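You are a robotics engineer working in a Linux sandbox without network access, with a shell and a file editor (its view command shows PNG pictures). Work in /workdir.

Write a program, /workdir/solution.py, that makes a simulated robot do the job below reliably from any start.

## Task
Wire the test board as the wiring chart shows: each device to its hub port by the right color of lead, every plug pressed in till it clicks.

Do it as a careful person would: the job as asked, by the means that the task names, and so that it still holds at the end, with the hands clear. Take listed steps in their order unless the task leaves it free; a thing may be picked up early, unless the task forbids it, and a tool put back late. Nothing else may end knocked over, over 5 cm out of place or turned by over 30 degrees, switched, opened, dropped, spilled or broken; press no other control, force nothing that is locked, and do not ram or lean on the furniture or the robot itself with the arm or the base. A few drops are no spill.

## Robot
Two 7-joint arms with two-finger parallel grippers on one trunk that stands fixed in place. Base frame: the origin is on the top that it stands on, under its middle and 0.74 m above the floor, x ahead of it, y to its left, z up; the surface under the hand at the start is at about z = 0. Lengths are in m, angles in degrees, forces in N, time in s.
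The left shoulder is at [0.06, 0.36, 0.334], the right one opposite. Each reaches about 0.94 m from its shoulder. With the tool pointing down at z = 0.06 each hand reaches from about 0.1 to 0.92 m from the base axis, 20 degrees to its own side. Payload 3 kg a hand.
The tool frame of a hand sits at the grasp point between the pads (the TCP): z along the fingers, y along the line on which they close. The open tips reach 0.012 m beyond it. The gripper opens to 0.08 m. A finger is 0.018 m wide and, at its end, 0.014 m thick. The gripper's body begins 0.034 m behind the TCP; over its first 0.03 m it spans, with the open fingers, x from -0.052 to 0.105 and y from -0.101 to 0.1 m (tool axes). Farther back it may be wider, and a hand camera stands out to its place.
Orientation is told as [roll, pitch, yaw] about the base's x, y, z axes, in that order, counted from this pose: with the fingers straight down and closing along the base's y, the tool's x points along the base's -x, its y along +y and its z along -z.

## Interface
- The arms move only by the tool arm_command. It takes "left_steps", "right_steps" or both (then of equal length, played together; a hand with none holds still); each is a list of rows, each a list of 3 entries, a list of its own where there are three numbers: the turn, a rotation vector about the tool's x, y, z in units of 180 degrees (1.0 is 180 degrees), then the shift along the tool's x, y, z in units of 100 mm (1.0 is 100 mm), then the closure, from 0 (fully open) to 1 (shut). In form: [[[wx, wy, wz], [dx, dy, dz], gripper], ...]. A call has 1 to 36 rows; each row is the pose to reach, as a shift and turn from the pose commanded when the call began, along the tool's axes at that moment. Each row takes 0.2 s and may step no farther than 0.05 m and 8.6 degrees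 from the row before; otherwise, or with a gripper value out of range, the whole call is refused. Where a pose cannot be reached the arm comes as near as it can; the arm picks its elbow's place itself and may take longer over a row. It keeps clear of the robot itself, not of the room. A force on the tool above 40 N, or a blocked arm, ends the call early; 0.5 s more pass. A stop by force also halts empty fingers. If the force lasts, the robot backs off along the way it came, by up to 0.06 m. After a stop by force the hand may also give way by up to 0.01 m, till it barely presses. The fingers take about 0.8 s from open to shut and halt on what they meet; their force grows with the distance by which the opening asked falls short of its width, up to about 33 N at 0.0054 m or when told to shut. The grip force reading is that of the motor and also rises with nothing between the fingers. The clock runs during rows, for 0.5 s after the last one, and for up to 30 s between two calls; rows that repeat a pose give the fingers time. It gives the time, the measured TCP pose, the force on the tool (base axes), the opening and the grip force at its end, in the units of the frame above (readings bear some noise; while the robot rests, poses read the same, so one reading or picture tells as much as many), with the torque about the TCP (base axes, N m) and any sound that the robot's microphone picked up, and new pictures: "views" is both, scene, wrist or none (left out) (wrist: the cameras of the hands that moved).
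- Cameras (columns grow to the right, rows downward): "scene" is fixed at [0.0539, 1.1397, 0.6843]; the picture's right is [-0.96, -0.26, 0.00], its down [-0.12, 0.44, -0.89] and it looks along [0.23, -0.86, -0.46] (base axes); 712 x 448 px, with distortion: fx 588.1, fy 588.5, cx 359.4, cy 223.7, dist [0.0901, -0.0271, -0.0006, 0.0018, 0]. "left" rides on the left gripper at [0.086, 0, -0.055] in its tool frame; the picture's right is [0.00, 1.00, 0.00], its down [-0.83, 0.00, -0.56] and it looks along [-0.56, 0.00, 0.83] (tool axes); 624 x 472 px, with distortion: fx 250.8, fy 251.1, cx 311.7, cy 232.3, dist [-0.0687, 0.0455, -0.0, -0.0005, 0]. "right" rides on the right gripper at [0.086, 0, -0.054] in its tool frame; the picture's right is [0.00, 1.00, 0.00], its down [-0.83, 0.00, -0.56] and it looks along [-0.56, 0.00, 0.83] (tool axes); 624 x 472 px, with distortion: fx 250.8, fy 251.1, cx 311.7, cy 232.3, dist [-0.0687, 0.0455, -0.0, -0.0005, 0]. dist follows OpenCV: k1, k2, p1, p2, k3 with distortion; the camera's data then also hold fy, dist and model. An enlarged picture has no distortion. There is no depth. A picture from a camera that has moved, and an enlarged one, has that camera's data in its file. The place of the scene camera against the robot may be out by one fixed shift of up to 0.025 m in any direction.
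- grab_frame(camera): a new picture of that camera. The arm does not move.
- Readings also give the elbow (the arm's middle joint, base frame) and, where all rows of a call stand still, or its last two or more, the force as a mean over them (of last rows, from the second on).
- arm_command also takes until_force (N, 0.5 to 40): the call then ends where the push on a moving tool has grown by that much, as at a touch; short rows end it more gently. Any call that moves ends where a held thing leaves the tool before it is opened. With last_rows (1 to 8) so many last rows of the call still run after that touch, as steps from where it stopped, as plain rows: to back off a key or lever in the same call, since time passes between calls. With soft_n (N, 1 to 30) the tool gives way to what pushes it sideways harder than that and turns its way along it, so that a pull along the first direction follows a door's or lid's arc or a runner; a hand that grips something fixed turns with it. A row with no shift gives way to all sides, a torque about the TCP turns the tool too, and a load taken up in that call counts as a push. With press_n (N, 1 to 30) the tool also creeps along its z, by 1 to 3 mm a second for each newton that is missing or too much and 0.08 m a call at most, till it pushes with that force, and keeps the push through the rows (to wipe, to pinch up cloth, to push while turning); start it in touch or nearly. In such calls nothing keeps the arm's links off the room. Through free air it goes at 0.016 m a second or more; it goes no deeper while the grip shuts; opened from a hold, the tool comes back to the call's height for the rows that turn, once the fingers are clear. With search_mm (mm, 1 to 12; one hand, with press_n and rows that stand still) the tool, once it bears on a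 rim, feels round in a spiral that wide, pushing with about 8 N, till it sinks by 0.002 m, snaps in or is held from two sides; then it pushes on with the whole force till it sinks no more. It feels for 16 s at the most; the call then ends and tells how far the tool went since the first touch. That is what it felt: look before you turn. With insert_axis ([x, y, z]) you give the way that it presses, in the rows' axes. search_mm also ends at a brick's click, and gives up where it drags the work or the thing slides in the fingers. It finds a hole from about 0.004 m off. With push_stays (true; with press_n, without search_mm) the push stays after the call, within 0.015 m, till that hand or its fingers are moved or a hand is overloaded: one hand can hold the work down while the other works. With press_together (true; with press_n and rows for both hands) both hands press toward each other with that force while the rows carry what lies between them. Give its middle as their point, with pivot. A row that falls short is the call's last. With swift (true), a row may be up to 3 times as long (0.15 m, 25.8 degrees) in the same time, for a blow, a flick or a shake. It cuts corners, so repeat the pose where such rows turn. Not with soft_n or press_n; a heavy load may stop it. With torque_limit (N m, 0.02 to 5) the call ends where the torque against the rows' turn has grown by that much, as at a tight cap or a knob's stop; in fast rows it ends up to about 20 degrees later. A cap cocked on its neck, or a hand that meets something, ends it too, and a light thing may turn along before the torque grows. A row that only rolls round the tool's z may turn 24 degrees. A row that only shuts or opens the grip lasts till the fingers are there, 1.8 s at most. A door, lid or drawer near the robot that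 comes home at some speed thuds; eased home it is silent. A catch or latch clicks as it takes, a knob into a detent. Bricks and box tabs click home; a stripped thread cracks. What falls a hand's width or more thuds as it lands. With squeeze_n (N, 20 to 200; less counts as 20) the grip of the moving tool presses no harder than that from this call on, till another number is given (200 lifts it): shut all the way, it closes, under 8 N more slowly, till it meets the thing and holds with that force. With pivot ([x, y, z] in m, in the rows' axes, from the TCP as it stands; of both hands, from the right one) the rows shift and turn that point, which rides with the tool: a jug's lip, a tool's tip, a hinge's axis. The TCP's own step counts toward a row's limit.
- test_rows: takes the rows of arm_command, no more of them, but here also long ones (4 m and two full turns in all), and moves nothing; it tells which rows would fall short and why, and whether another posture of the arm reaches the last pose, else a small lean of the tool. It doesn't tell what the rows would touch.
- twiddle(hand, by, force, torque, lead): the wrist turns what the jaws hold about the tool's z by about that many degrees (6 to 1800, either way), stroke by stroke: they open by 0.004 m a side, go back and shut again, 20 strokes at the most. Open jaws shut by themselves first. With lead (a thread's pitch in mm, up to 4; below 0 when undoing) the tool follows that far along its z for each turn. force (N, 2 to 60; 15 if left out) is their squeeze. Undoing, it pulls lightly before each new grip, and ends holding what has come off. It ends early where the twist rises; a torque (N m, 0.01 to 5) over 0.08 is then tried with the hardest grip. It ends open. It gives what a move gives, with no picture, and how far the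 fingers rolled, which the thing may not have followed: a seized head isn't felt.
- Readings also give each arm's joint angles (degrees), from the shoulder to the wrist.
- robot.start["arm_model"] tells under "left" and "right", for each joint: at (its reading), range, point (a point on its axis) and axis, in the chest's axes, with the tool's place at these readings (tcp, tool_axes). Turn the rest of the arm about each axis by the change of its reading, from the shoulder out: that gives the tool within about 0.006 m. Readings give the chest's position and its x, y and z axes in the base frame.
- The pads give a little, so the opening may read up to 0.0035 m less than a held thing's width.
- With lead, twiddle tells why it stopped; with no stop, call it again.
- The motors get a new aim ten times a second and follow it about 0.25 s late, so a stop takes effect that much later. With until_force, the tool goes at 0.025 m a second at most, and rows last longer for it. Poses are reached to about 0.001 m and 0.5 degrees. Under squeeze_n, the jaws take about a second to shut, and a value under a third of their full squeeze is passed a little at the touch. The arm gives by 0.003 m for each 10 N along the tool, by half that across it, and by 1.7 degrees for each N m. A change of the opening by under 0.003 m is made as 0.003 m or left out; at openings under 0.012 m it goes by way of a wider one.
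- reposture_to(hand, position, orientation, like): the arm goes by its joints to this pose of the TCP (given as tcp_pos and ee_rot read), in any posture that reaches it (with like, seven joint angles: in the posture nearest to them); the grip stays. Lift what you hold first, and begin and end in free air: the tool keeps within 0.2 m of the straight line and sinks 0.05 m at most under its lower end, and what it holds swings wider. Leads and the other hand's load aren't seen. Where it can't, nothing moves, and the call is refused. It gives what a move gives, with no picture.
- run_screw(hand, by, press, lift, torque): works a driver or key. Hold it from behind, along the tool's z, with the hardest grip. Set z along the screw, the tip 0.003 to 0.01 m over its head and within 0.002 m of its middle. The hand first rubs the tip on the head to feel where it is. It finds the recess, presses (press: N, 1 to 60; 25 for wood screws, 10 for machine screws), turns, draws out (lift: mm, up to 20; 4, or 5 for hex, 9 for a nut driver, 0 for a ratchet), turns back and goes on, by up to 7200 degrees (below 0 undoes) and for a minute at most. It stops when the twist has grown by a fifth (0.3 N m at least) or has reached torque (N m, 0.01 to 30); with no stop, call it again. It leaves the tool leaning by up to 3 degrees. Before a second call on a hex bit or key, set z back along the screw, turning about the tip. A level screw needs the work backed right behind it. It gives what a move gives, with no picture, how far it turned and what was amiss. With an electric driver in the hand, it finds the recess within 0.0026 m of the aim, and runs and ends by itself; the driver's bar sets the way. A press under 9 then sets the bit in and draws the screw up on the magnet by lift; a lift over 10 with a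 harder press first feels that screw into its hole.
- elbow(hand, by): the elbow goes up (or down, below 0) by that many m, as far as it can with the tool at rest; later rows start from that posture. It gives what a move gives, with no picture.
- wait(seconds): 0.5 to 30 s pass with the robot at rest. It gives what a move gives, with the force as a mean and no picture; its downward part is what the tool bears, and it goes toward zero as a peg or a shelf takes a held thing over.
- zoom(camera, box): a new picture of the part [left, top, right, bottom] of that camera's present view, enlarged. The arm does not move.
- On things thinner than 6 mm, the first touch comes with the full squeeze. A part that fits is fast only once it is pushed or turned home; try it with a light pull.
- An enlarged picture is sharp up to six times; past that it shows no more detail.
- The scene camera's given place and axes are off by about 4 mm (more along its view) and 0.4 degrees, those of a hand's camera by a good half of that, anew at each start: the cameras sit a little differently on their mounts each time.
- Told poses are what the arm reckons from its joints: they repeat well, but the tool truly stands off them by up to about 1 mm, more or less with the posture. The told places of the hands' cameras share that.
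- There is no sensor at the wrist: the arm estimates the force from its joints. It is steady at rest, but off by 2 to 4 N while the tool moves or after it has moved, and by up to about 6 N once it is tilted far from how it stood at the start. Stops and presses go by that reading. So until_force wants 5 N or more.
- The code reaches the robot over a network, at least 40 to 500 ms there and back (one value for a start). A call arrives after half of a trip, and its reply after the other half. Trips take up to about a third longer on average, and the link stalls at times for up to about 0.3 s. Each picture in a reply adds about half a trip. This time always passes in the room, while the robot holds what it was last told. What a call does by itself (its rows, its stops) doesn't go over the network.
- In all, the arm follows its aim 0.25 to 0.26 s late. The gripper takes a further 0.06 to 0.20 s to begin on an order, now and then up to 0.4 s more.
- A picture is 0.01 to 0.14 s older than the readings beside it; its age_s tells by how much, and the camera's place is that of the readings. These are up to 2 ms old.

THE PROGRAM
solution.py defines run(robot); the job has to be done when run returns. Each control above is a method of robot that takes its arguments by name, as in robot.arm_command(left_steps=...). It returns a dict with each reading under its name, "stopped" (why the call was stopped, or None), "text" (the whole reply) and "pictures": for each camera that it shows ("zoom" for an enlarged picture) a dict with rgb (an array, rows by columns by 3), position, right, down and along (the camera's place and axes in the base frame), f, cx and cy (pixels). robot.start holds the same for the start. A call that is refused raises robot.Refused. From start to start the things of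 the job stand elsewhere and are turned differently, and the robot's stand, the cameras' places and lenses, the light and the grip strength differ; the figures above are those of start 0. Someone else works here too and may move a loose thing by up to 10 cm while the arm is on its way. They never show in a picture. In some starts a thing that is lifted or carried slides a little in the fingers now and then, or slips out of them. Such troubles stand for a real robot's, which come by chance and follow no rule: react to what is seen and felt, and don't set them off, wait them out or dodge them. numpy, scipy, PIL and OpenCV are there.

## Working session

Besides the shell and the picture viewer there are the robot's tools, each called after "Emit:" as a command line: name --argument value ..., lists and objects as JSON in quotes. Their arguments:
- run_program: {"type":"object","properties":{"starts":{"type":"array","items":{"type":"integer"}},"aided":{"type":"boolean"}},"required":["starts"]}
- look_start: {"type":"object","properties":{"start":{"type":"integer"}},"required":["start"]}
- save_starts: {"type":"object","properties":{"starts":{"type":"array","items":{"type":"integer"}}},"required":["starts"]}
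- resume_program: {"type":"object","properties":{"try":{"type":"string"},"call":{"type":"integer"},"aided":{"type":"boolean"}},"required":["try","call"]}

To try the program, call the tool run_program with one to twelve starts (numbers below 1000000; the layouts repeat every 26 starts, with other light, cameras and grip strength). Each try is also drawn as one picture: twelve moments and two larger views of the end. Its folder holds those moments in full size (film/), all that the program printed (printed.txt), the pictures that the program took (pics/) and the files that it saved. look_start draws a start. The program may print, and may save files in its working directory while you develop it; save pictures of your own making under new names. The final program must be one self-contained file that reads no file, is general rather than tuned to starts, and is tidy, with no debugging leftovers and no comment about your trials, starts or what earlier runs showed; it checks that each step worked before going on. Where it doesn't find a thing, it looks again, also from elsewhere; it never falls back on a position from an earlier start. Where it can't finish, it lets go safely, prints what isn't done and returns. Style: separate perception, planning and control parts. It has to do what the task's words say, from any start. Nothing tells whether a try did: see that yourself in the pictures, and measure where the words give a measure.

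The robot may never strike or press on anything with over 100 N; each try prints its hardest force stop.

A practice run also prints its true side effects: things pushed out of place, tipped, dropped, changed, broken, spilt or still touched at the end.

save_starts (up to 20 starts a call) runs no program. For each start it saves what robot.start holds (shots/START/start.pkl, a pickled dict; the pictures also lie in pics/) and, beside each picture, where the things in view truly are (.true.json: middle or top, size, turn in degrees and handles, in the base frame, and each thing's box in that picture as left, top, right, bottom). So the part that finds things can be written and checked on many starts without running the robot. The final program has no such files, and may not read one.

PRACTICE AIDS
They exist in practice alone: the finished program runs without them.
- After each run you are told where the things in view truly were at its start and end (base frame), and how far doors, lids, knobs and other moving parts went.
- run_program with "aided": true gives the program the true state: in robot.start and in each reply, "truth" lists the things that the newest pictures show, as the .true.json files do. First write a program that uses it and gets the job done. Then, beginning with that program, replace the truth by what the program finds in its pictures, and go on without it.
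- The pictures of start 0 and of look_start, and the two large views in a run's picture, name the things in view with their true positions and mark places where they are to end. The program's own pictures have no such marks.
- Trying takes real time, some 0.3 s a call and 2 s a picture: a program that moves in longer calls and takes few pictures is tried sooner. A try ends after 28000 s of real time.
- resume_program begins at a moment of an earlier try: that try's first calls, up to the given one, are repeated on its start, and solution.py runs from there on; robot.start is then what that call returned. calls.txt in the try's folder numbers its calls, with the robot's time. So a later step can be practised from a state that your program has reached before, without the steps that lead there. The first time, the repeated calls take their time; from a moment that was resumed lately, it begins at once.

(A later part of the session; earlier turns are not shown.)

```bash
cd /workdir && cat src/d_planning.py
```

```text
# ======================================================================================
# Planning: the arms' kinematics, what is in the way, and the choice of poses and routes
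# ======================================================================================

class Arm:
    """One arm's kinematics, and its shape as balls (x, y, z, radius).  The left arm mirrors the right one."""

    # Per joint (modified Denavit-Hartenberg): length, offset, twist.
    LINKS = ((0, 0.333, 0), (0, 0, -90), (0, 0.316, 90), (0.0825, 0, 90), (-0.0825, 0.384, -90), (0, 0, 90), (0.088, 0, 90))
    FOOT = np.array([[0, 0, 0.02, 0.078], [0, 0, 0.09, 0.07], [0, 0, 0.16, 0.062], [0, 0, 0.23, 0.062],
                     [-0.07, 0.03, 0.03, 0.075], [-0.07, -0.03, 0.03, 0.075]])
    KEEP_OUT = balls(np.outer(np.arange(0, 0.26, 0.03), UP), 0.106)  # the robot keeps the other arm out of this
    # Per ball: the frame that it rides on (7 is the tool's), its place there and its radius.
    UPPER_ARM = ((0, 0, -0.07, 0, 0.06), (0, 0, 0, 0, 0.065), (1, 0, 0, 0.07, 0.06), (1, 0, -0.1, 0, 0.06),
                 (1, 0, -0.17, 0, 0.06), (2, 0, 0, -0.08, 0.06), (2, 0.08, 0.05, 0, 0.06), (3, 0, 0, 0.05, 0.06))
    FOREARM = ((3, -0.08, 0.08, 0, 0.06), (4, 0, 0, -0.23, 0.06), (4, 0, 0.05, -0.17, 0.05), (4, 0, 0.085, -0.09, 0.035))
    WRIST = ((4, 0, 0.075, 0, 0.055), (5, 0, 0, 0.005, 0.055), (5, 0.088, 0.03, 0, 0.05), (5, 0.088, -0.02, 0, 0.05),
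             (6, 0, 0, 0.075, 0.048), (6, 0.05, 0.05, 0.085, 0.028))
    HAND = (tuple((7, 0, y, z, 0.029) for y in np.linspace(-0.076, 0.076, 6) for z in (-0.061, -0.08))
            + ((7, -0.036, 0, -0.05, 0.019), (7, -0.036, 0, -0.072, 0.019), (7, 0.05, 0, -0.095, 0.017),
               (7, 0.093, 0, -0.065, 0.019)))
    SHAPE = np.array(UPPER_ARM + FOREARM + WRIST + HAND)
    NEAR_SHOULDER, FROM_WRIST = len(UPPER_ARM), len(UPPER_ARM + FOREARM)

    def __init__(self, hand, start):
        model = start["arm_model"][hand]
        mirror = 1 if hand == "right" else -1
        self.signs = np.array([mirror, 1, mirror, -1, mirror, -1, mirror])
        self.zeros = np.array([0, 0, 0, 0, 0, 180, 45 * mirror])
        self.low, self.high = np.array(model["range"], float).T
        self.base = np.add(start["chest position"], model["point"][0]) - self.LINKS[0][1] * UP
        self.flange = pose_of(turn(UP, 180 - 45 * mirror), 0.207 * UP)
        self.foot, self.keep_out = self.FOOT + np.append(self.base, 0), self.KEEP_OUT + np.append(self.base, 0)
        self.centres = self.SHAPE[:, 1:4] * np.where(np.isin(self.SHAPE[:, :1], (1, 3, 5)), [1, 1, mirror], [1, mirror, 1])

    def frames(self, joints):
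        """The frames of the seven joints and of the tool, for each row of joint angles."""
        angles = np.radians(np.atleast_2d(joints) * self.signs + self.zeros)
        frame, frames = pose_of(np.eye(3), self.base), []
        for (length, offset, twist), cos, sin in zip(self.LINKS, np.cos(angles).T, np.sin(angles).T):
            spin = np.tile(np.eye(4), (len(angles), 1, 1))
            spin[:, 0, 0], spin[:, 0, 1], spin[:, 1, 0], spin[:, 1, 1], spin[:, 2, 3] = cos, -sin, sin, cos, offset
            cos, sin = np.cos(np.radians(twist)), np.sin(np.radians(twist))
            frame = frame @ np.array([[1, 0, 0, length], [0, cos, -sin, 0], [0, sin, cos, 0], [0, 0, 0, 1]]) @ spin
            frames.append(frame)
        return np.stack(frames + [frame @ self.flange], axis=1)

    def tool(self, joints):
        poses = self.frames(joints)[:, 7]
        return poses if np.ndim(joints) == 2 else poses[0]

    def balls(self, joints):
        frames = self.frames(joints)[:, self.SHAPE[:, 0].astype(int)]
        centres = np.einsum("nkij,kj->nki", frames[..., :3, :3], self.centres) + frames[..., :3, 3]
        return np.concatenate([centres, np.broadcast_to(self.SHAPE[:, 4:], (*centres.shape[:2], 1))], axis=-1)

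    def sweep(self, start, goal, stride=0.025, degrees=6):
        """The tool's poses, a stride apart, while the joints go evenly from start to goal."""
        poses = self.tool(np.linspace(start, goal, 11))
        steps = [pose_step(a, b) for a, b in zip(poses, poses[1:])]
        most = max(max(np.degrees(np.linalg.norm(spin)) / degrees, np.linalg.norm(shift) / stride) for spin, shift in steps)
        return self.tool(np.linspace(start, goal, int(10 * most) + 2))[1:]

    def solve(self, poses, seeds, rounds=25):
        """Joint angles for tool poses, with joint 3 kept as in the seed; and which are reached."""
        joints, free = np.array(seeds, float), [0, 1, 3, 4, 5, 6]
        for _ in range(rounds):
            frames = self.frames(joints)
            tool = frames[:, 7]
            spin = Rotation.from_matrix(poses[:, :3, :3] @ tool[:, :3, :3].swapaxes(1, 2)).as_rotvec()
            error = np.hstack([poses[:, :3, 3] - tool[:, :3, 3], 0.3 * spin])
            axes = frames[:, free][..., :3, 2] * self.signs[free, None]
            levers = tool[:, None, :3, 3] - frames[:, free][..., :3, 3]
            slopes = np.concatenate([np.cross(axes, levers), 0.3 * axes], axis=2)
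            step = np.linalg.solve(slopes @ slopes.swapaxes(1, 2) + 1e-4 * np.eye(6), slopes @ error[..., None])[..., 0]
            joints[:, free] += np.degrees(step) / np.maximum(np.abs(step).max(axis=1, keepdims=True) / 0.4, 1)
            joints = np.clip(joints, self.low + 3, self.high - 3)
        return joints, np.linalg.norm(error, axis=1) < 0.0005

    def postures(self, poses, swivels=(0,)):
        """Elbow-up postures that reach the poses: the index of each one's pose, and its joints."""
        index, swivel, wrap = (grid.ravel() for grid in np.meshgrid(np.arange(len(poses)), swivels, (-90, 90)))
        poses = np.asarray(poses)[index]
        outward = poses[:, :3, 3] - 0.2 * poses[:, :3, 2] - self.base
        seeds = np.tile([0.0, 10, 0, 120, 0, 50, 0], (len(index), 1))
        seeds[:, 0] = self.signs[0] * np.degrees(np.arctan2(outward[:, 1], outward[:, 0])) - swivel
        seeds[:, 2] = swivel
        twist = Rotation.from_matrix(self.tool(seeds)[:, :3, :3].swapaxes(1, 2) @ poses[:, :3, :3]).as_quat()
        roll = self.signs[6] * 2 * np.degrees(np.arctan2(twist[:, 2], twist[:, 3]))
        middle = (self.low[6] + self.high[6]) / 2 + wrap / 3
        seeds[:, 6] = np.clip((roll - middle + 180) % 360 - 180 + middle, self.low[6] + 5, self.high[6] - 5)
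        _, distinct = np.unique(np.column_stack([index, np.round(seeds)]), axis=0, return_index=True)
        joints, reached = self.solve(poses[distinct], seeds[distinct])
        return index[distinct][reached], joints[reached]

    def strain(self, joints):
        """A cost that grows near the joints' limits and with a folded or stretched arm."""
        room = np.minimum(joints - self.low, self.high - joints)
        elbow, wrist = joints[..., 3], joints[..., 5]
        return (np.sum(np.maximum(1 - room / 22, 0) ** 2, axis=-1) * 3 + np.maximum((elbow - 148) / 10, 0) ** 2
                + np.maximum((50 - elbow) / 20, 0) ** 2 + np.maximum((15 - wrist) / 12, 0) ** 2
                + np.abs(joints[..., 2]) / 100 + (joints[..., 4] / 130) ** 2)


def finger_balls(opening):
    return np.array([[0, side * (opening / 2 + out), z, radius] for side in (-1, 1) for out, z, radius in
                     ((0.007, 0.003, 0.009), (0.009, -0.010, 0.0105), (0.012, -0.024, 0.0125))])


def carried(poses, shape):
    """Balls given in tool axes, for each of the tool's poses."""
    centres = shape[:, :3] @ poses[:, :3, :3].swapaxes(1, 2) + poses[:, None, :3, 3]
    return np.concatenate([centres, np.broadcast_to(shape[:, 3:], (len(poses), len(shape), 1))], axis=-1)


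def gap_between(a, b):
    """The least distance between two sets of balls."""
    if a.shape[-2] == 0 or b.shape[-2] == 0:
        return np.full(a.shape[:-2], np.inf)
    p, q = a[..., :3], b[..., :3]
    squares = np.sum(p * p, -1)[..., None] + np.sum(q * q, -1)[..., None, :] - 2 * p @ q.swapaxes(-1, -2)
    return np.min(np.sqrt(np.maximum(squares, 0)) - a[..., 3:] - b[..., None, :, 3], axis=(-1, -2))


def box_distance(points, boxes, rounded=False):
    """The distance to the nearest of the boxes, or of the upright cylinders that fit into them."""
    low, high = np.moveaxis(np.array(boxes), 1, 0)
    offsets = np.abs(points[..., None, :] - (low + high) / 2)
    if rounded:
        offsets[..., 0], offsets[..., 1] = np.linalg.norm(offsets[..., :2], axis=-1), 0
    outside = offsets - (high - low) / 2
    return np.min(np.linalg.norm(np.maximum(outside, 0), axis=-1) + np.minimum(outside.max(axis=-1), 0), axis=-1)


class Bench:
    """What is known of the bench and of the things on it."""

    WALL = 0.77
    TOP = ((-0.05, -0.62), (0.74, 0.62))
    POST = np.array([[0.03, 0, 0.02, 0.052], [0.03, 0, 0.1, 0.05], [0.02, 0, 0.19, 0.04], [0.0, 0, 0.27, 0.04],
                     [-0.03, 0, 0.35, 0.04], [-0.05, 0, 0.43, 0.04], [-0.07, 0, 0.51, 0.04]])

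    def __init__(self):
        self.board = None
        self.chart = None
        self.bins = np.zeros((0, 3))
        self.seated = {}  # hole -> colour
        self.attempts = []  # the grasps that were tried so far
        self.loose = {colour: [] for colour in LEAD_HUES}
        self.cables = {colour: np.zeros((0, 3)) for colour in LEAD_HUES}

    def seated_plug(self, hole):
        return Plug(self.board.holes[hole] - PIN_LENGTH * UP, -UP)

    def cable_exit(self, hole):
        return self.seated_plug(hole).at(PLUG_LENGTH)

    def has_room_for(self, points):
        """Whether points lie over the bench top, and not where the bins stand."""
        on_top = np.all((points[..., :2] > self.TOP[0]) & (points[..., :2] < self.TOP[1]), axis=-1)
        return on_top & (gap_between(balls(flat(points), 0)[:, None], balls(flat(self.bins), 0)) > 0.02).reshape(on_top.shape)

    def height_under(self, points):
        """The height of the table, or of the board, under each of the points."""
        local = unplace(self.board.pose, points)[..., None, :2]
        low, high = np.moveaxis(np.array(Board.BLOCKS), 1, 0)
        over = np.all((local >= low[:, :2]) & (local <= high[:, :2]), axis=-1)
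        return np.max(over * (high[:, 2] + Board.FACE_HEIGHT), axis=-1)

    def arches(self):
        """Balls around where the cables of finished leads stand."""
        ends = [[self.cable_exit(hole) for hole in self.seated if self.seated[hole] == colour] for colour in LEAD_HUES]
        tops = [a + share * (b - a) + 0.025 * UP for a, b in (pair for pair in ends if len(pair) == 2)
                for share in (0.05, 0.5, 0.95)]
        return balls(tops, 0.04)

    def holes_at_risk(self, wire, wires):
        """How many holes of the other wires lie where this one's cable may come down: beside its middle."""
        ends = self.board.holes[self.board.holes_of(wire)]
        dips = ends.mean(axis=0) + np.outer([-0.04, 0.04], np.cross(UP, unit(ends[1] - ends[0])))
        return sum(np.linalg.norm(dips - self.board.holes[hole], axis=1).min() < 0.022
                   for other in wires if other is not wire for hole in self.board.holes_of(other))

    def clearance(self, shape):
        """The least distance from each set of balls to anything firm, the table aside."""
        points, radii = shape[..., :3], shape[..., 3]
        distances = [self.WALL - points[..., 0]]
        if self.board is not None:
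            local = unplace(self.board.pose, points)
            distances += [box_distance(local, Board.BLOCKS), box_distance(local, Board.KNOBS, rounded=True)]
        if self.chart is not None:
            x, y, z = np.moveaxis(unplace(self.chart.pose, points), -1, 0)
            outside = np.stack([(Chart.LEAN * z - Chart.HALF_DEPTH - x) / np.hypot(1, Chart.LEAN),
                                np.abs(y) - Chart.HALF_WIDTH, z - Chart.HEIGHT])
            distances.append(np.maximum(outside.max(axis=0), np.linalg.norm(np.maximum(outside[:2], 0), axis=0) - 1e-3))
        firm = np.vstack([self.POST, balls(self.bins, 0.025)] + [self.seated_plug(hole).balls() for hole in self.seated])
        return np.minimum(np.min(np.min(distances, axis=0) - radii, axis=-1), gap_between(shape, firm))
```

```bash
cd /workdir && cat src/e_planner.py
```

```text
OPEN, WIDE, NARROW = 0.074, 0.036, 0.024  # openings of the fingers
NUT_GRIP, BODY_GRIP = 0.011, 0.035  # how far behind its tip the two hands hold a plug
PICK_STANDOFF, TAKE_STANDOFF, HOLE_STANDOFF = 0.12, 0.07, 0.06
WATCHING = pose_of(turn([0, 1, 0], 20), [-0.075, 0.0, -0.04])  # from the pose for a catch to a level view of the plug
TETHER = 0.22  # how far a hand may take a plug from the cable exit of its mate
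PARKED = np.array([-47.0, -40, 0, 120, 0, 100, -45])
SWAP_COST = 7  # of passing a lead to the other hand first, in the units of Reach.cost
UPRIGHT = Plug(BODY_GRIP * UP, UP)  # the two ways to hold a plug, in tool axes
BY_NUT = Plug(NUT_GRIP * SIDEWAYS + 0.003 * UP, SIDEWAYS)


@dataclass
class Reach:
    """A way for an arm to reach a pose; it goes the last stretch straight, from `ready`."""
    hand: str
    pose: np.ndarray
    joints: np.ndarray
    ready: np.ndarray
    cost: float
    choice: int  # which of the poses on offer it is
    opening: float


@dataclass
class Escort:
    """A way to bring a plug down while the other hand minds its mate, which it caught hanging."""
    cost: float
    catching: Reach
    path: np.ndarray  # postures, from the one for the catch on
    end: Reach


@dataclass
class Load:
    """What a hand carries: a plug in tool axes, with the rest of its lead hanging or tied."""
    plug: Plug
    hanging: bool = False
    anchor: np.ndarray = None

    @property
    def tail_side(self):
        """Toward which side of the tool's x the cable leaves the hand."""
        return 1 if self.plug.axis[0] < -0.3 else -1

    def hanging_nut(self, poses):
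        """Where the nut of the other plug hangs, for one tool pose or for several."""
        rotation, position = poses[..., :3, :3], poses[..., :3, 3]
        bend = angle_between(rotation @ self.plug.axis, UP)[..., None] / 180
        drop = CABLE_LENGTH + PLUG_LENGTH - NUT_GRIP - 0.043 * bend ** 1.5
        return position + rotation @ self.plug.at(PLUG_LENGTH) + 0.04 * bend * self.tail_side * flat(rotation[..., 0]) - drop * UP

    def balls(self, poses):
        """Balls around the rest of the lead, for each of the tool's poses."""
        ends = self.hanging_nut(poses) if self.hanging else np.tile(self.anchor, (len(poses), 1))
        rears = poses[:, :3, 3] + poses[:, :3, :3] @ self.plug.at(PLUG_LENGTH)
        centres = rears[:, None] + np.array([0.35, 0.55, 0.77, 1.0])[:, None] * (ends - rears)[:, None]
        return np.concatenate([centres, np.full((*centres.shape[:2], 1), 0.025)], axis=-1)


def is_held_by_nut(held):
    """Whether a plug lies across the fingers with its body free for the other hand."""
    return -35 < np.degrees(np.arctan2(held.axis[2], held.axis[0])) < 22 and 0.003 < held.tip @ held.axis < 0.0215


def is_held_upright(held):
    """Whether a plug points along the fingers and stands out far enough to be pressed in."""
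    return angle_between(held.axis, UP) < 22 and 0.026 < held.tip @ held.axis < 0.046


def taking_pose(plug, giver_pose):
    """Where a hand must be to take a plug over from behind, with its camera toward the giver."""
    fingers = giver_pose[:3, 2]
    along = unit(plug.axis - max(plug.axis @ fingers - 0.05, 0) * fingers)
    grip = max(BODY_GRIP, (plug.tip - giver_pose[:3, 3]) @ plug.axis + 0.0225)
    return pose_of(axes_from(along, -fingers), plug.at(grip))


def nut_pose(plug, holder_pose):
    """Where a hand must be to take a plug by its nut from a hand that holds it upright."""
    fingers = -holder_pose[:3, 0]
    grip = min(NUT_GRIP, (plug.tip - holder_pose[:3, 3]) @ plug.axis - 0.0225)
    return pose_of(axes_from(fingers, plug.axis), plug.at(grip) - 0.003 * fingers)


def pose_for(held, plug, side):
    """The tool pose that brings a held plug to a place, with the tool's x toward `side`."""
    rotation = axes_from(plug.axis, side) @ axes_from(held.axis, [1, 0, 0]).T
    return pose_of(rotation, plug.tip - rotation @ held.tip)


class Planner:
    def __init__(self, start, bench):
        self.arms = {hand: Arm(hand, start) for hand in HANDS}
        self.bench = bench

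    def shape(self, hand, joints, opening=WIDE):
        arm, joints = self.arms[hand], np.atleast_2d(joints)
        return np.concatenate([arm.balls(joints), carried(arm.tool(joints), finger_balls(opening))], axis=1)

    def clearance(self, hand, joints, other_joints=PARKED, opening=WIDE, load=None):
        """For each posture, how far the arm and its load keep from the bench and the robot."""
        arm, other = self.arms[hand], self.arms[OTHER[hand]]
        shape, tool = self.shape(hand, joints, opening), arm.tool(joints)
        robot = np.vstack([other.foot, other.keep_out, self.shape(OTHER[hand], other_joints)[0]])
        gaps = [np.min((shape[..., 2] - shape[..., 3])[:, :len(Arm.SHAPE)], axis=1)]
        if load is not None:
            shape = np.concatenate([shape, carried(tool, load.plug.balls())], axis=1)
        if load is not None and load.hanging:
            lead = load.balls(tool)
            gaps += [gap_between(lead, self.bench.arches()) + 0.01, lead[:, -1, 2] - 0.03]
            shape = np.concatenate([shape, lead], axis=1)
        outer = shape[:, Arm.FROM_WRIST:]
        gaps += [self.bench.clearance(shape[:, 3:]), gap_between(shape[:, 3:], robot), gap_between(outer, arm.foot),
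                 gap_between(outer, shape[:, :Arm.NEAR_SHOULDER])]
        return np.min(gaps, axis=0)

    def reaches(self, hand, poses, costs, standoff=0.0, least=0.02, opening=WIDE, load=None, swivels=(0,), other=PARKED):
        """The ways to reach any of the poses, the best first.

        Each begins at the standoff: a distance back along the tool, or a pose in the tool's axes.
        """
        arm, poses = self.arms[hand], np.reshape(poses, (-1, 4, 4))
        index, joints = arm.postures(poses, swivels)
        if len(index) == 0:
            return []
        ready, reached = arm.solve(poses[index] @ (standoff if np.ndim(standoff) else backed_off(np.eye(4), standoff)), joints, 8)
        near, far = (self.clearance(hand, posture, other, opening, load) for posture in (joints, ready))
        cost = (np.broadcast_to(costs, len(poses))[index] + np.maximum(arm.strain(joints), arm.strain(ready))
                + 2 * np.maximum(1 - (np.minimum(near, far) - least) / 0.015, 0) ** 2)
        usable = reached & (np.minimum(near, far) >= least) & (np.abs(ready - joints).max(axis=1) < 45)
        return [Reach(hand, poses[index[i]], joints[i], ready[i], cost[i], index[i], opening) for i in np.argsort(cost) if usable[i]]

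    def route(self, hand, start, goal, other_joints, load=None, other_load=None):
        """Postures that lead from start to goal when the joints go evenly from each to the next."""
        arm, cables = self.arms[hand], self.bench.arches()
        if other_load is not None:
            cables = np.vstack([cables, other_load.balls(self.arms[OTHER[hand]].tool(other_joints[None]))[0]])
        shares = np.linspace(0, 1, 33)[:, None]
        even, swell = start + shares * (goal - start), np.sin(np.pi * shares)
        ends = arm.tool(even[[0, -1]])[:, :3, 3]
        least = min(0.015, self.clearance(hand, even[[0, -1]], other_joints, load=load).min() - 0.004)

        def cost(path):
            tool = arm.tool(path)[:, :3, 3]
            gaps = self.clearance(hand, path, other_joints, load=load)
            stretch = np.zeros(len(path)) if load is None or load.anchor is None else np.linalg.norm(tool - load.anchor, axis=1)
            if (gaps.min() < least or stretch.max() > max(TETHER, stretch[0], stretch[-1]) + 0.01
                    or tool[:, 2].min() < min(0.1, ends[:, 2].min() - 0.005) or np.abs(tool[:, 1]).max() > 0.68):
                return np.inf
            brushes = gap_between(self.shape(hand, path)[:, Arm.NEAR_SHOULDER:], cables)
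            return (np.linalg.norm(np.diff(tool, axis=0), axis=1).sum() + np.abs(np.diff(path, axis=0)).max(axis=1).sum() / 500
                    + 3 * np.mean(np.maximum(1 - gaps / 0.05, 0) ** 2) + np.mean(np.maximum(0.5 - brushes / 0.04, 0)))

        paths = [even]
        for bulge in product((0, 0.08), (0,), (0, 0.06, 0.14)):
            poses = arm.tool(even)
            poses[:, :3, 3] = ends[0] + shares * (ends[1] - ends[0]) + swell * bulge
            path, reached = arm.solve(poses, even, 10)
            if reached[1:-1].all() and np.abs(np.diff(path, axis=0)).max() < 20:
                paths.append(np.vstack([start, path[1:-1], goal]))
        costs = [cost(path) for path in paths]
        dice = np.random.default_rng(0)
        while len(paths) < 300 and (np.isinf(min(costs)) or 10 < len(paths) < 40):
            detour = dice.normal(0, 8 + len(paths) / 10, 7) * [1, 1, 0.5, 1, 1, 1, 1] * swell ** dice.uniform(0.6, 1.4)
            paths.append(np.clip(even + detour, np.minimum(arm.low + 3, even), np.maximum(arm.high - 3, even)))
            costs.append(cost(paths[-1]))
        if np.isinf(min(costs)):
            raise Trouble(f"no clear route for the {hand} arm")
        path = paths[int(np.argmin(costs))]
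        return self.corners(hand, path, np.clip(0.4 * self.clearance(hand, path, other_joints, load=load), 0.004, 0.05 if load is None else 0.02))

    def corners(self, hand, path, leeway):
        """As few of a path's postures as keep the arm within the leeway of that path."""
        arm, kept = self.arms[hand], [0]
        centres, tool = arm.balls(path)[..., :3], arm.tool(path)[:, :3, 3]
        while kept[-1] < len(path) - 1:
            first = kept[-1]
            for last in range(len(path) - 1, first, -1):
                part, count = slice(first, last + 1), last - first + 1
                off = np.linalg.norm(arm.balls(np.linspace(path[first], path[last], count))[..., :3] - centres[part], axis=2)
                bow = np.linalg.norm(np.linspace(tool[first], tool[last], count) - tool[part], axis=1).max()
                sag = min(tool[first, 2], tool[last, 2]) - tool[part, 2].min()
                if np.all(off.max(axis=1) <= leeway[part]) and bow < 0.12 and sag < 0.02:
                    break
            kept.append(last)
        return path[kept[1:]]

    def pinch(self, rotation, point, openings, obstacles, cables):
        """The best way for fingers turned like this to shut on a point: cost, pose and opening."""
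        options = [(np.inf, None, None)]
        for opening, aside, cost in openings:
            swept = box_grid([-0.01, -opening / 2 - 0.015, 0.012], [0.01, opening / 2 + 0.015, 0.012], 0.007)
            pose = pose_of(rotation, point + aside * rotation[:, 1] - 0.006 * rotation[:, 2])
            tips = place(pose, swept)
            lack = np.max(self.bench.height_under(tips) + 0.0015 - tips[:, 2])
            snags = gap_between(balls(place(pose, swept * [0.6, 0.85, 0.5]), 0.005), cables) < 0
            pose = shifted(pose, max(lack + 0.003 * snags, 0) * UP)
            fingers = carried(pose[None], finger_balls(opening))
            room, depth = gap_between(fingers, obstacles)[0], unplace(pose, point)[2]
            if room > -0.004 and depth < 0.0115 and self.bench.clearance(fingers)[0] > 0.001:
                options.append((cost + 4 * snags + max(1 - room / 0.004, 0) * 2 + max(depth - 0.008, 0) * 500, pose, opening))
            if options[-1][0] < 0.5:
                break
        return min(options, key=lambda option: option[0])

    def grasps(self, hand, plug, any_way=False):
        """Ways to pick a plug up by its nut, the best first.  With any_way, by its body and from all sides."""
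        bench = self.bench
        obstacles = np.vstack([np.zeros((0, 4))] + [other.balls() for plugs in bench.loose.values() for other in plugs
                                                    if np.linalg.norm(other.middle - plug.middle) > 0.01])
        cables = np.vstack(list(bench.cables.values()))
        cables = balls(cables[np.linalg.norm(cables - plug.middle, axis=1) < 0.08], CABLE_RADIUS)
        point, dip = plug.at(BODY_MIDDLE if any_way else NUT_GRIP), angle_between(plug.axis, UP) - 90
        skews = np.add.outer((0, 180), (0, -25, 25, -50, 50)).ravel() if any_way else (0, -14, 14, -28, 28, -42, 42)
        turns = []
        for skew, lean, roll in product(skews, (0, 11, 22, 33, -6, -14), (0, -8, 8)):
            pitch = dip * np.cos(np.radians(skew)) - lean
            cost = (pitch / (20 if pitch < 0 or any_way else 6)) ** 2 + abs((skew + 90) % 180 - 90) / 7 + abs(roll) / 8
            if -30 < pitch < 17:
                rotation = axes_from(-UP, turn(UP, skew) @ plug.axis) @ turn([0, 1, 0], -lean) @ turn(SIDEWAYS, roll)
                turns.append((cost, np.radians(skew), rotation))
        turns.sort(key=lambda option: option[0])
        found = []
        for first in range(0, len(turns), 16):
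            if found and found[0].cost < turns[first][0]:
                break
            options = []
            for cost, skew, rotation in turns[first:first + 16]:
                extra = 2 * (0.009 * abs(np.tan(skew)) + PLUG_RADIUS / abs(np.cos(skew)) - PLUG_RADIUS)
                openings = [(WIDE + extra, 0, 0)] + [(NARROW + extra, aside, 0.5 + 200 * abs(aside)) for aside in (0, 0.003, -0.003)]
                more, pose, opening = self.pinch(rotation, point, openings, obstacles, cables)
                if pose is not None:
                    options.append((cost + more + self.bad_luck(hand, pose), pose, opening))
            if options:
                costs, poses, openings = zip(*options)
                found += [replace(reach, opening=openings[reach.choice]) for reach in
                          self.reaches(hand, poses, costs, PICK_STANDOFF, 0.001, 2 * PLUG_RADIUS, swivels=(0, -30, 30))]
                found.sort(key=lambda reach: reach.cost)
        return found

    def bad_luck(self, hand, pose):
        """A cost for grasps like those that were tried before."""
        return sum(2 + 3 * (np.linalg.norm(pose_step(tried.pose, pose)[0]) < 0.2) for tried in self.bench.attempts
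                   if tried.hand == hand and np.linalg.norm(tried.pose[:3, 3] - pose[:3, 3]) < 0.015)

    def lifts(self, hand, joints, load):
        """Postures in which a lead that was picked up hangs free."""
        pose = self.arms[hand].tool(joints)
        inward = unit(flat(self.bench.board.middle - pose[:3, 3]))
        steps = list(product((0, 0.06, 0.12, 0.2), (0, 0.06, 0.12), (0.41, 0.47, 0.55)))
        poses = [pose_of(pose[:3, :3], flat(pose[:3, 3]) + inward * a + [b, 0, z]) for a, b, z in steps]
        found = self.reaches(hand, poses, [10 * (a + b + z) for a, b, z in steps], load=load, swivels=(joints[2],))
        return [reach for reach in found if abs(reach.joints[6] - joints[6]) < 100]

    def handovers(self, giver, start, load):
        """Pairs of reaches that bring the two hands together in a V, the best first."""
        taker, board = OTHER[giver], self.bench.board
        across = np.array([0.0, 1.0 if taker == "left" else -1.0, 0.0])
        if load.anchor is None:
            places = [np.array(place_) for place_ in product((0.32, 0.4), (-0.06, 0.0, 0.06), (0.48, 0.57))]
        else:
            aims = product((0.0, 0.3, 0.6), (-0.35, 0.0, 0.35), (1.0,))
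            places = [load.anchor + (TETHER - 0.015) * unit(aim) for aim in aims]
        poses, costs = [], []
        for position, swing, lean, slope in product(places, (-25, 0, 25), (0, 18, 36), (32, 45, 58)):
            frame = turn(UP, swing) @ turn([0, 1, 0], lean)
            axis = frame @ (-np.cos(np.radians(slope)) * across - np.sin(np.radians(slope)) * UP)
            fingers = axes_from(axis, frame @ -UP)
            rotation = fingers @ axes_from(load.plug.axis, UP).T
            pose = pose_of(rotation, position)
            hang = -UP if load.anchor is None else unit(load.anchor - place(pose, load.plug.at(PLUG_LENGTH + 0.03)))
            poses.append(pose)
            costs.append((fingers[:, 1] @ hang / 0.25) ** 2 + max(hang @ axis - 0.75, 0) * 6
                         + np.linalg.norm(position - board.middle) * 2)
        givings = self.reaches(giver, poses, costs, TAKE_STANDOFF, 0.025, load=load)
        givings = sorted(givings, key=lambda reach: reach.cost + np.abs(reach.joints - start).max() / 200)[:150]
        takings = [taking_pose(load.plug.placed(giving.pose), giving.pose) for giving in givings]
        pairs = []
        for taking in self.reaches(taker, takings, 0.0, TAKE_STANDOFF, 0.025) if takings else []:
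            giving = givings[taking.choice]
            a, b = self.shape(giver, giving.joints), self.shape(taker, taking.joints)
            gap = min(gap_between(a[:, :-len(Arm.HAND) - 6], b)[0], gap_between(a, b[:, :-len(Arm.HAND) - 6])[0])
            brush = gap_between(np.concatenate([a, b], axis=1), self.bench.arches())[0]
            if gap > 0.02:
                pairs.append((giving.cost + taking.cost + max(1 - brush / 0.03, 0), giving, taking))
        return [pair[1:] for pair in sorted(pairs, key=lambda pair: pair[0])]

    def insertions(self, hand, hole, toward, held=UPRIGHT):
        """Ways to press a held plug into a hole with its cable leaving about `toward` a point."""
        seat = self.bench.seated_plug(hole)
        sides = [heading(self.bench.board.yaw + yaw) for yaw in range(0, 360, 15)]
        turns = np.array([0.0 if toward is None else angle_between(-side, flat(toward - seat.tip)) for side in sides])
        poses = np.array([pose_for(held, seat, side) for side in sides])
        return self.reaches(hand, poses[turns < 115], (turns[turns < 115] / 22) ** 2, HOLE_STANDOFF, 0.002, NARROW)

    def sweep(self, hand, joints, hole, seat, held, cable):
        """Level shifts from a hole between which a held pin can push a cable off it; None if there are none."""
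        arm, options = self.arms[hand], []
        distances = np.linalg.norm(cable, axis=1)
        near = cable[distances < max(distances.min(), 0.0045) + 0.005]
        for yaw, back, on in product(range(0, 360, 20), (0.008, 0.012, 0.016), (0.008, 0.014, 0.02)):
            way = heading(self.bench.board.yaw + yaw)
            free = np.linalg.norm(cable + back * way, axis=1).min()
            swept = np.mean((np.abs(near @ np.cross(UP, way)) < 0.005) & (near @ way > -back))
            options.append((2 * max(1 - free / 0.008, 0) ** 2 * 4 - swept - 60 * on - 80 * np.mean(near @ way), -back * way, on * way))
        options = sorted(options, key=lambda option: option[0])
        poses = np.array([shifted(seat, shift + (PIN_LENGTH + 0.002) * UP) for _, *shifts in options for shift in shifts])
        postures, reached = arm.solve(poses, np.tile(joints, (len(poses), 1)))
        body = carried(poses, held.balls()[1:])
        room = np.minimum(self.clearance(hand, postures, opening=0.014), self.bench.clearance(body))
        usable = (reached & (room > 0.002)).reshape(-1, 2).all(axis=1)
        return next((option[1:] for option, good in zip(options, usable) if good), None)

    def retreat(self, hand, joints, other_joints):
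        """A pose to which an empty hand can back off from where it is close to something, or None."""
        arm, pose = self.arms[hand], self.arms[hand].tool(joints)
        near_hand = gap_between(self.shape(hand, joints), self.shape(OTHER[hand], other_joints)[0])[0] < 0.06
        if not near_hand and pose[2, 3] > 0.25:
            return None
        poses = np.array([backed_off(pose, 0.07), backed_off(pose, 0.04), shifted(pose, 0.06 * UP)])
        postures, reached = arm.solve(poses, np.tile(joints, (len(poses), 1)))
        room = self.clearance(hand, np.vstack([joints, postures]), other_joints)
        return next((pose for pose, good in zip(poses, reached & (room[1:] > min(room[0], 0.01))) if good), None)

    def catchings(self, hand, beside):
        """Ways to take a hanging plug by its nut, a little above and to one side of a point."""
        outward = -90 if hand == "right" else 90
        options = list(product(outward + np.arange(-90, 91, 15), (-40, -20, 0, 20, 40), (0.13, 0.155)))
        poses = [pose_of(axes_from(-heading(yaw + skew), -UP), beside + 0.13 * heading(yaw) + rise * UP) for yaw, skew, rise in options]
        costs = [(skew / 40) ** 2 + 20 * (rise - 0.13) for _, skew, rise in options]
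        found = self.reaches(hand, poses, costs, WATCHING, 0.012, OPEN, swivels=(0, -30, 30))
        for reach in found:
            brush = gap_between(self.shape(hand, [reach.joints, reach.ready]), self.bench.arches()).min()
            reach.cost += max(-brush / 0.015, 0)
        return sorted(found, key=lambda reach: reach.cost)

    def escort(self, ends, held):
        """The best way to one of these reaches, all for the same spot, with a lead that hangs."""
        if not ends:
            return None
        hand, spot, load = ends[0].hand, ends[0].pose[:3, 3], Load(held)
        arm, best = self.arms[hand], None
        pairs = [(catching.cost + end.cost + (off / 30) ** 2, catching, end)
                 for catching, end in product(self.catchings(OTHER[hand], spot)[:60], ends)
                 if (off := angle_between(flat(catching.pose[:3, 3] - spot), load.tail_side * end.pose[:3, 0])) < 50]
        for cost, catching, end in sorted(pairs, key=lambda pair: pair[0])[:60]:
            if best is not None and cost > best.cost:
                break
            last = backed_off(end.pose, HOLE_STANDOFF)
            lift = catching.pose[:3, 3] - load.hanging_nut(last)
            poses = np.array([shifted(last, lift * [aside, aside, up]) for aside, up in ((1, 1), (0.3, 0.8), (0, 0.55), (0, 0.3))])
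            path, reached = arm.solve(poses, np.tile(end.ready, (len(poses), 1)))
            path = np.vstack([path, end.ready])
            if not reached.all() or np.abs(np.diff(path, axis=0)).max() > 50:
                continue
            shapes = self.shape(hand, np.vstack([path, end.joints]))
            room = min(*(gap_between(shapes, other).min() for other in self.shape(OTHER[hand], [catching.joints, catching.ready])),
                       self.clearance(hand, path, catching.joints).min() + 0.01)
            cost += arm.strain(path).max() / 2 + 2 * max(1 - room / 0.05, 0)
            if room > 0.025 and (best is None or cost < best.cost):
                best = Escort(cost, catching, path, end)
        return best

    def swap(self, hand, held):
        """An escort that ends in free air, so that the lead can be left to the other hand."""
        escorts = []
        for y in (-0.06, 0.0, 0.06):
            poses = [pose_of(axes_from(-UP, heading(yaw)), [0.3, y, 0.28]) for yaw in range(0, 360, 15)]
            escorts.append(self.escort(self.reaches(hand, poses, 0.0, HOLE_STANDOFF), held))
        return min(filter(None, escorts), key=lambda escort: escort.cost, default=None)

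    def wiring(self, hand, holes, seated_hole=None, held=UPRIGHT):
        """What it costs a hand to fill a lead's open holes, the one to begin with, and its escort or insertion."""
        options = [(np.inf, None, None)]
        if seated_hole is not None:
            insertions = self.insertions(hand, holes[0], self.bench.cable_exit(seated_hole), held)
            options += [(insertion.cost, holes[0], insertion) for insertion in insertions]
        else:
            for first, second in (holes, holes[::-1]):
                later = self.insertions(hand, second, self.bench.cable_exit(first))
                escort = self.escort(self.insertions(hand, first, None, held), held) if later else None
                options += [(escort.cost + later[0].cost, first, escort)] if escort else []
        return min(options, key=lambda option: option[0])

    def layings(self, hand, load):
        """Ways to lay a held plug down where either hand can pick it up again, the best first."""
        bench = self.bench
        others = np.vstack([balls(points, 0) for points in bench.cables.values()]
                           + [plug.balls() for plugs in bench.loose.values() for plug in plugs])
        pitch = np.degrees(np.arctan2(load.plug.axis[2], abs(load.plug.axis[0]))) * -load.tail_side
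        poses, costs = [], []
        for x, y, yaw in product((0.13, 0.16, 0.33, 0.42), np.arange(-0.36, 0.37, 0.04), range(0, 360, 30)):
            pose = pose_of(axes_from(-UP, heading(yaw)) @ turn([0, 1, 0], np.clip(pitch, -15, 15)), [x, y, 0.0])
            pose = shifted(pose, max(0.018, 0.012 - load.plug.placed(pose).at(np.array([0, PLUG_LENGTH]))[:, 2].min()) * UP)
            tail = load.tail_side * heading(yaw)
            toward = tail if load.anchor is None else flat(load.anchor - pose[:3, 3])
            if load.anchor is None or (np.linalg.norm(toward) < TETHER and angle_between(tail, toward) < 70):
                plug = load.plug.placed(pose).balls()
                poses.append(pose)
                costs.append(4 * max(1 - gap_between(plug, others) / 0.06, 0) + 4 * max(1 - bench.clearance(plug) / 0.06, 0)
                             + 4 * max(1 - bench.clearance(balls(pose[:3, 3] - 0.09 * tail + 0.065 * UP, 0.02)) / 0.03, 0)
                             + 5 * abs(y) + (tail @ unit(flat(bench.board.middle - pose[:3, 3])) < 0.3) * 2)
        best = np.argsort(costs)[:80]
        return self.reaches(hand, np.array(poses)[best], np.array(costs)[best], 0.08, 0.004) if poses else []
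```

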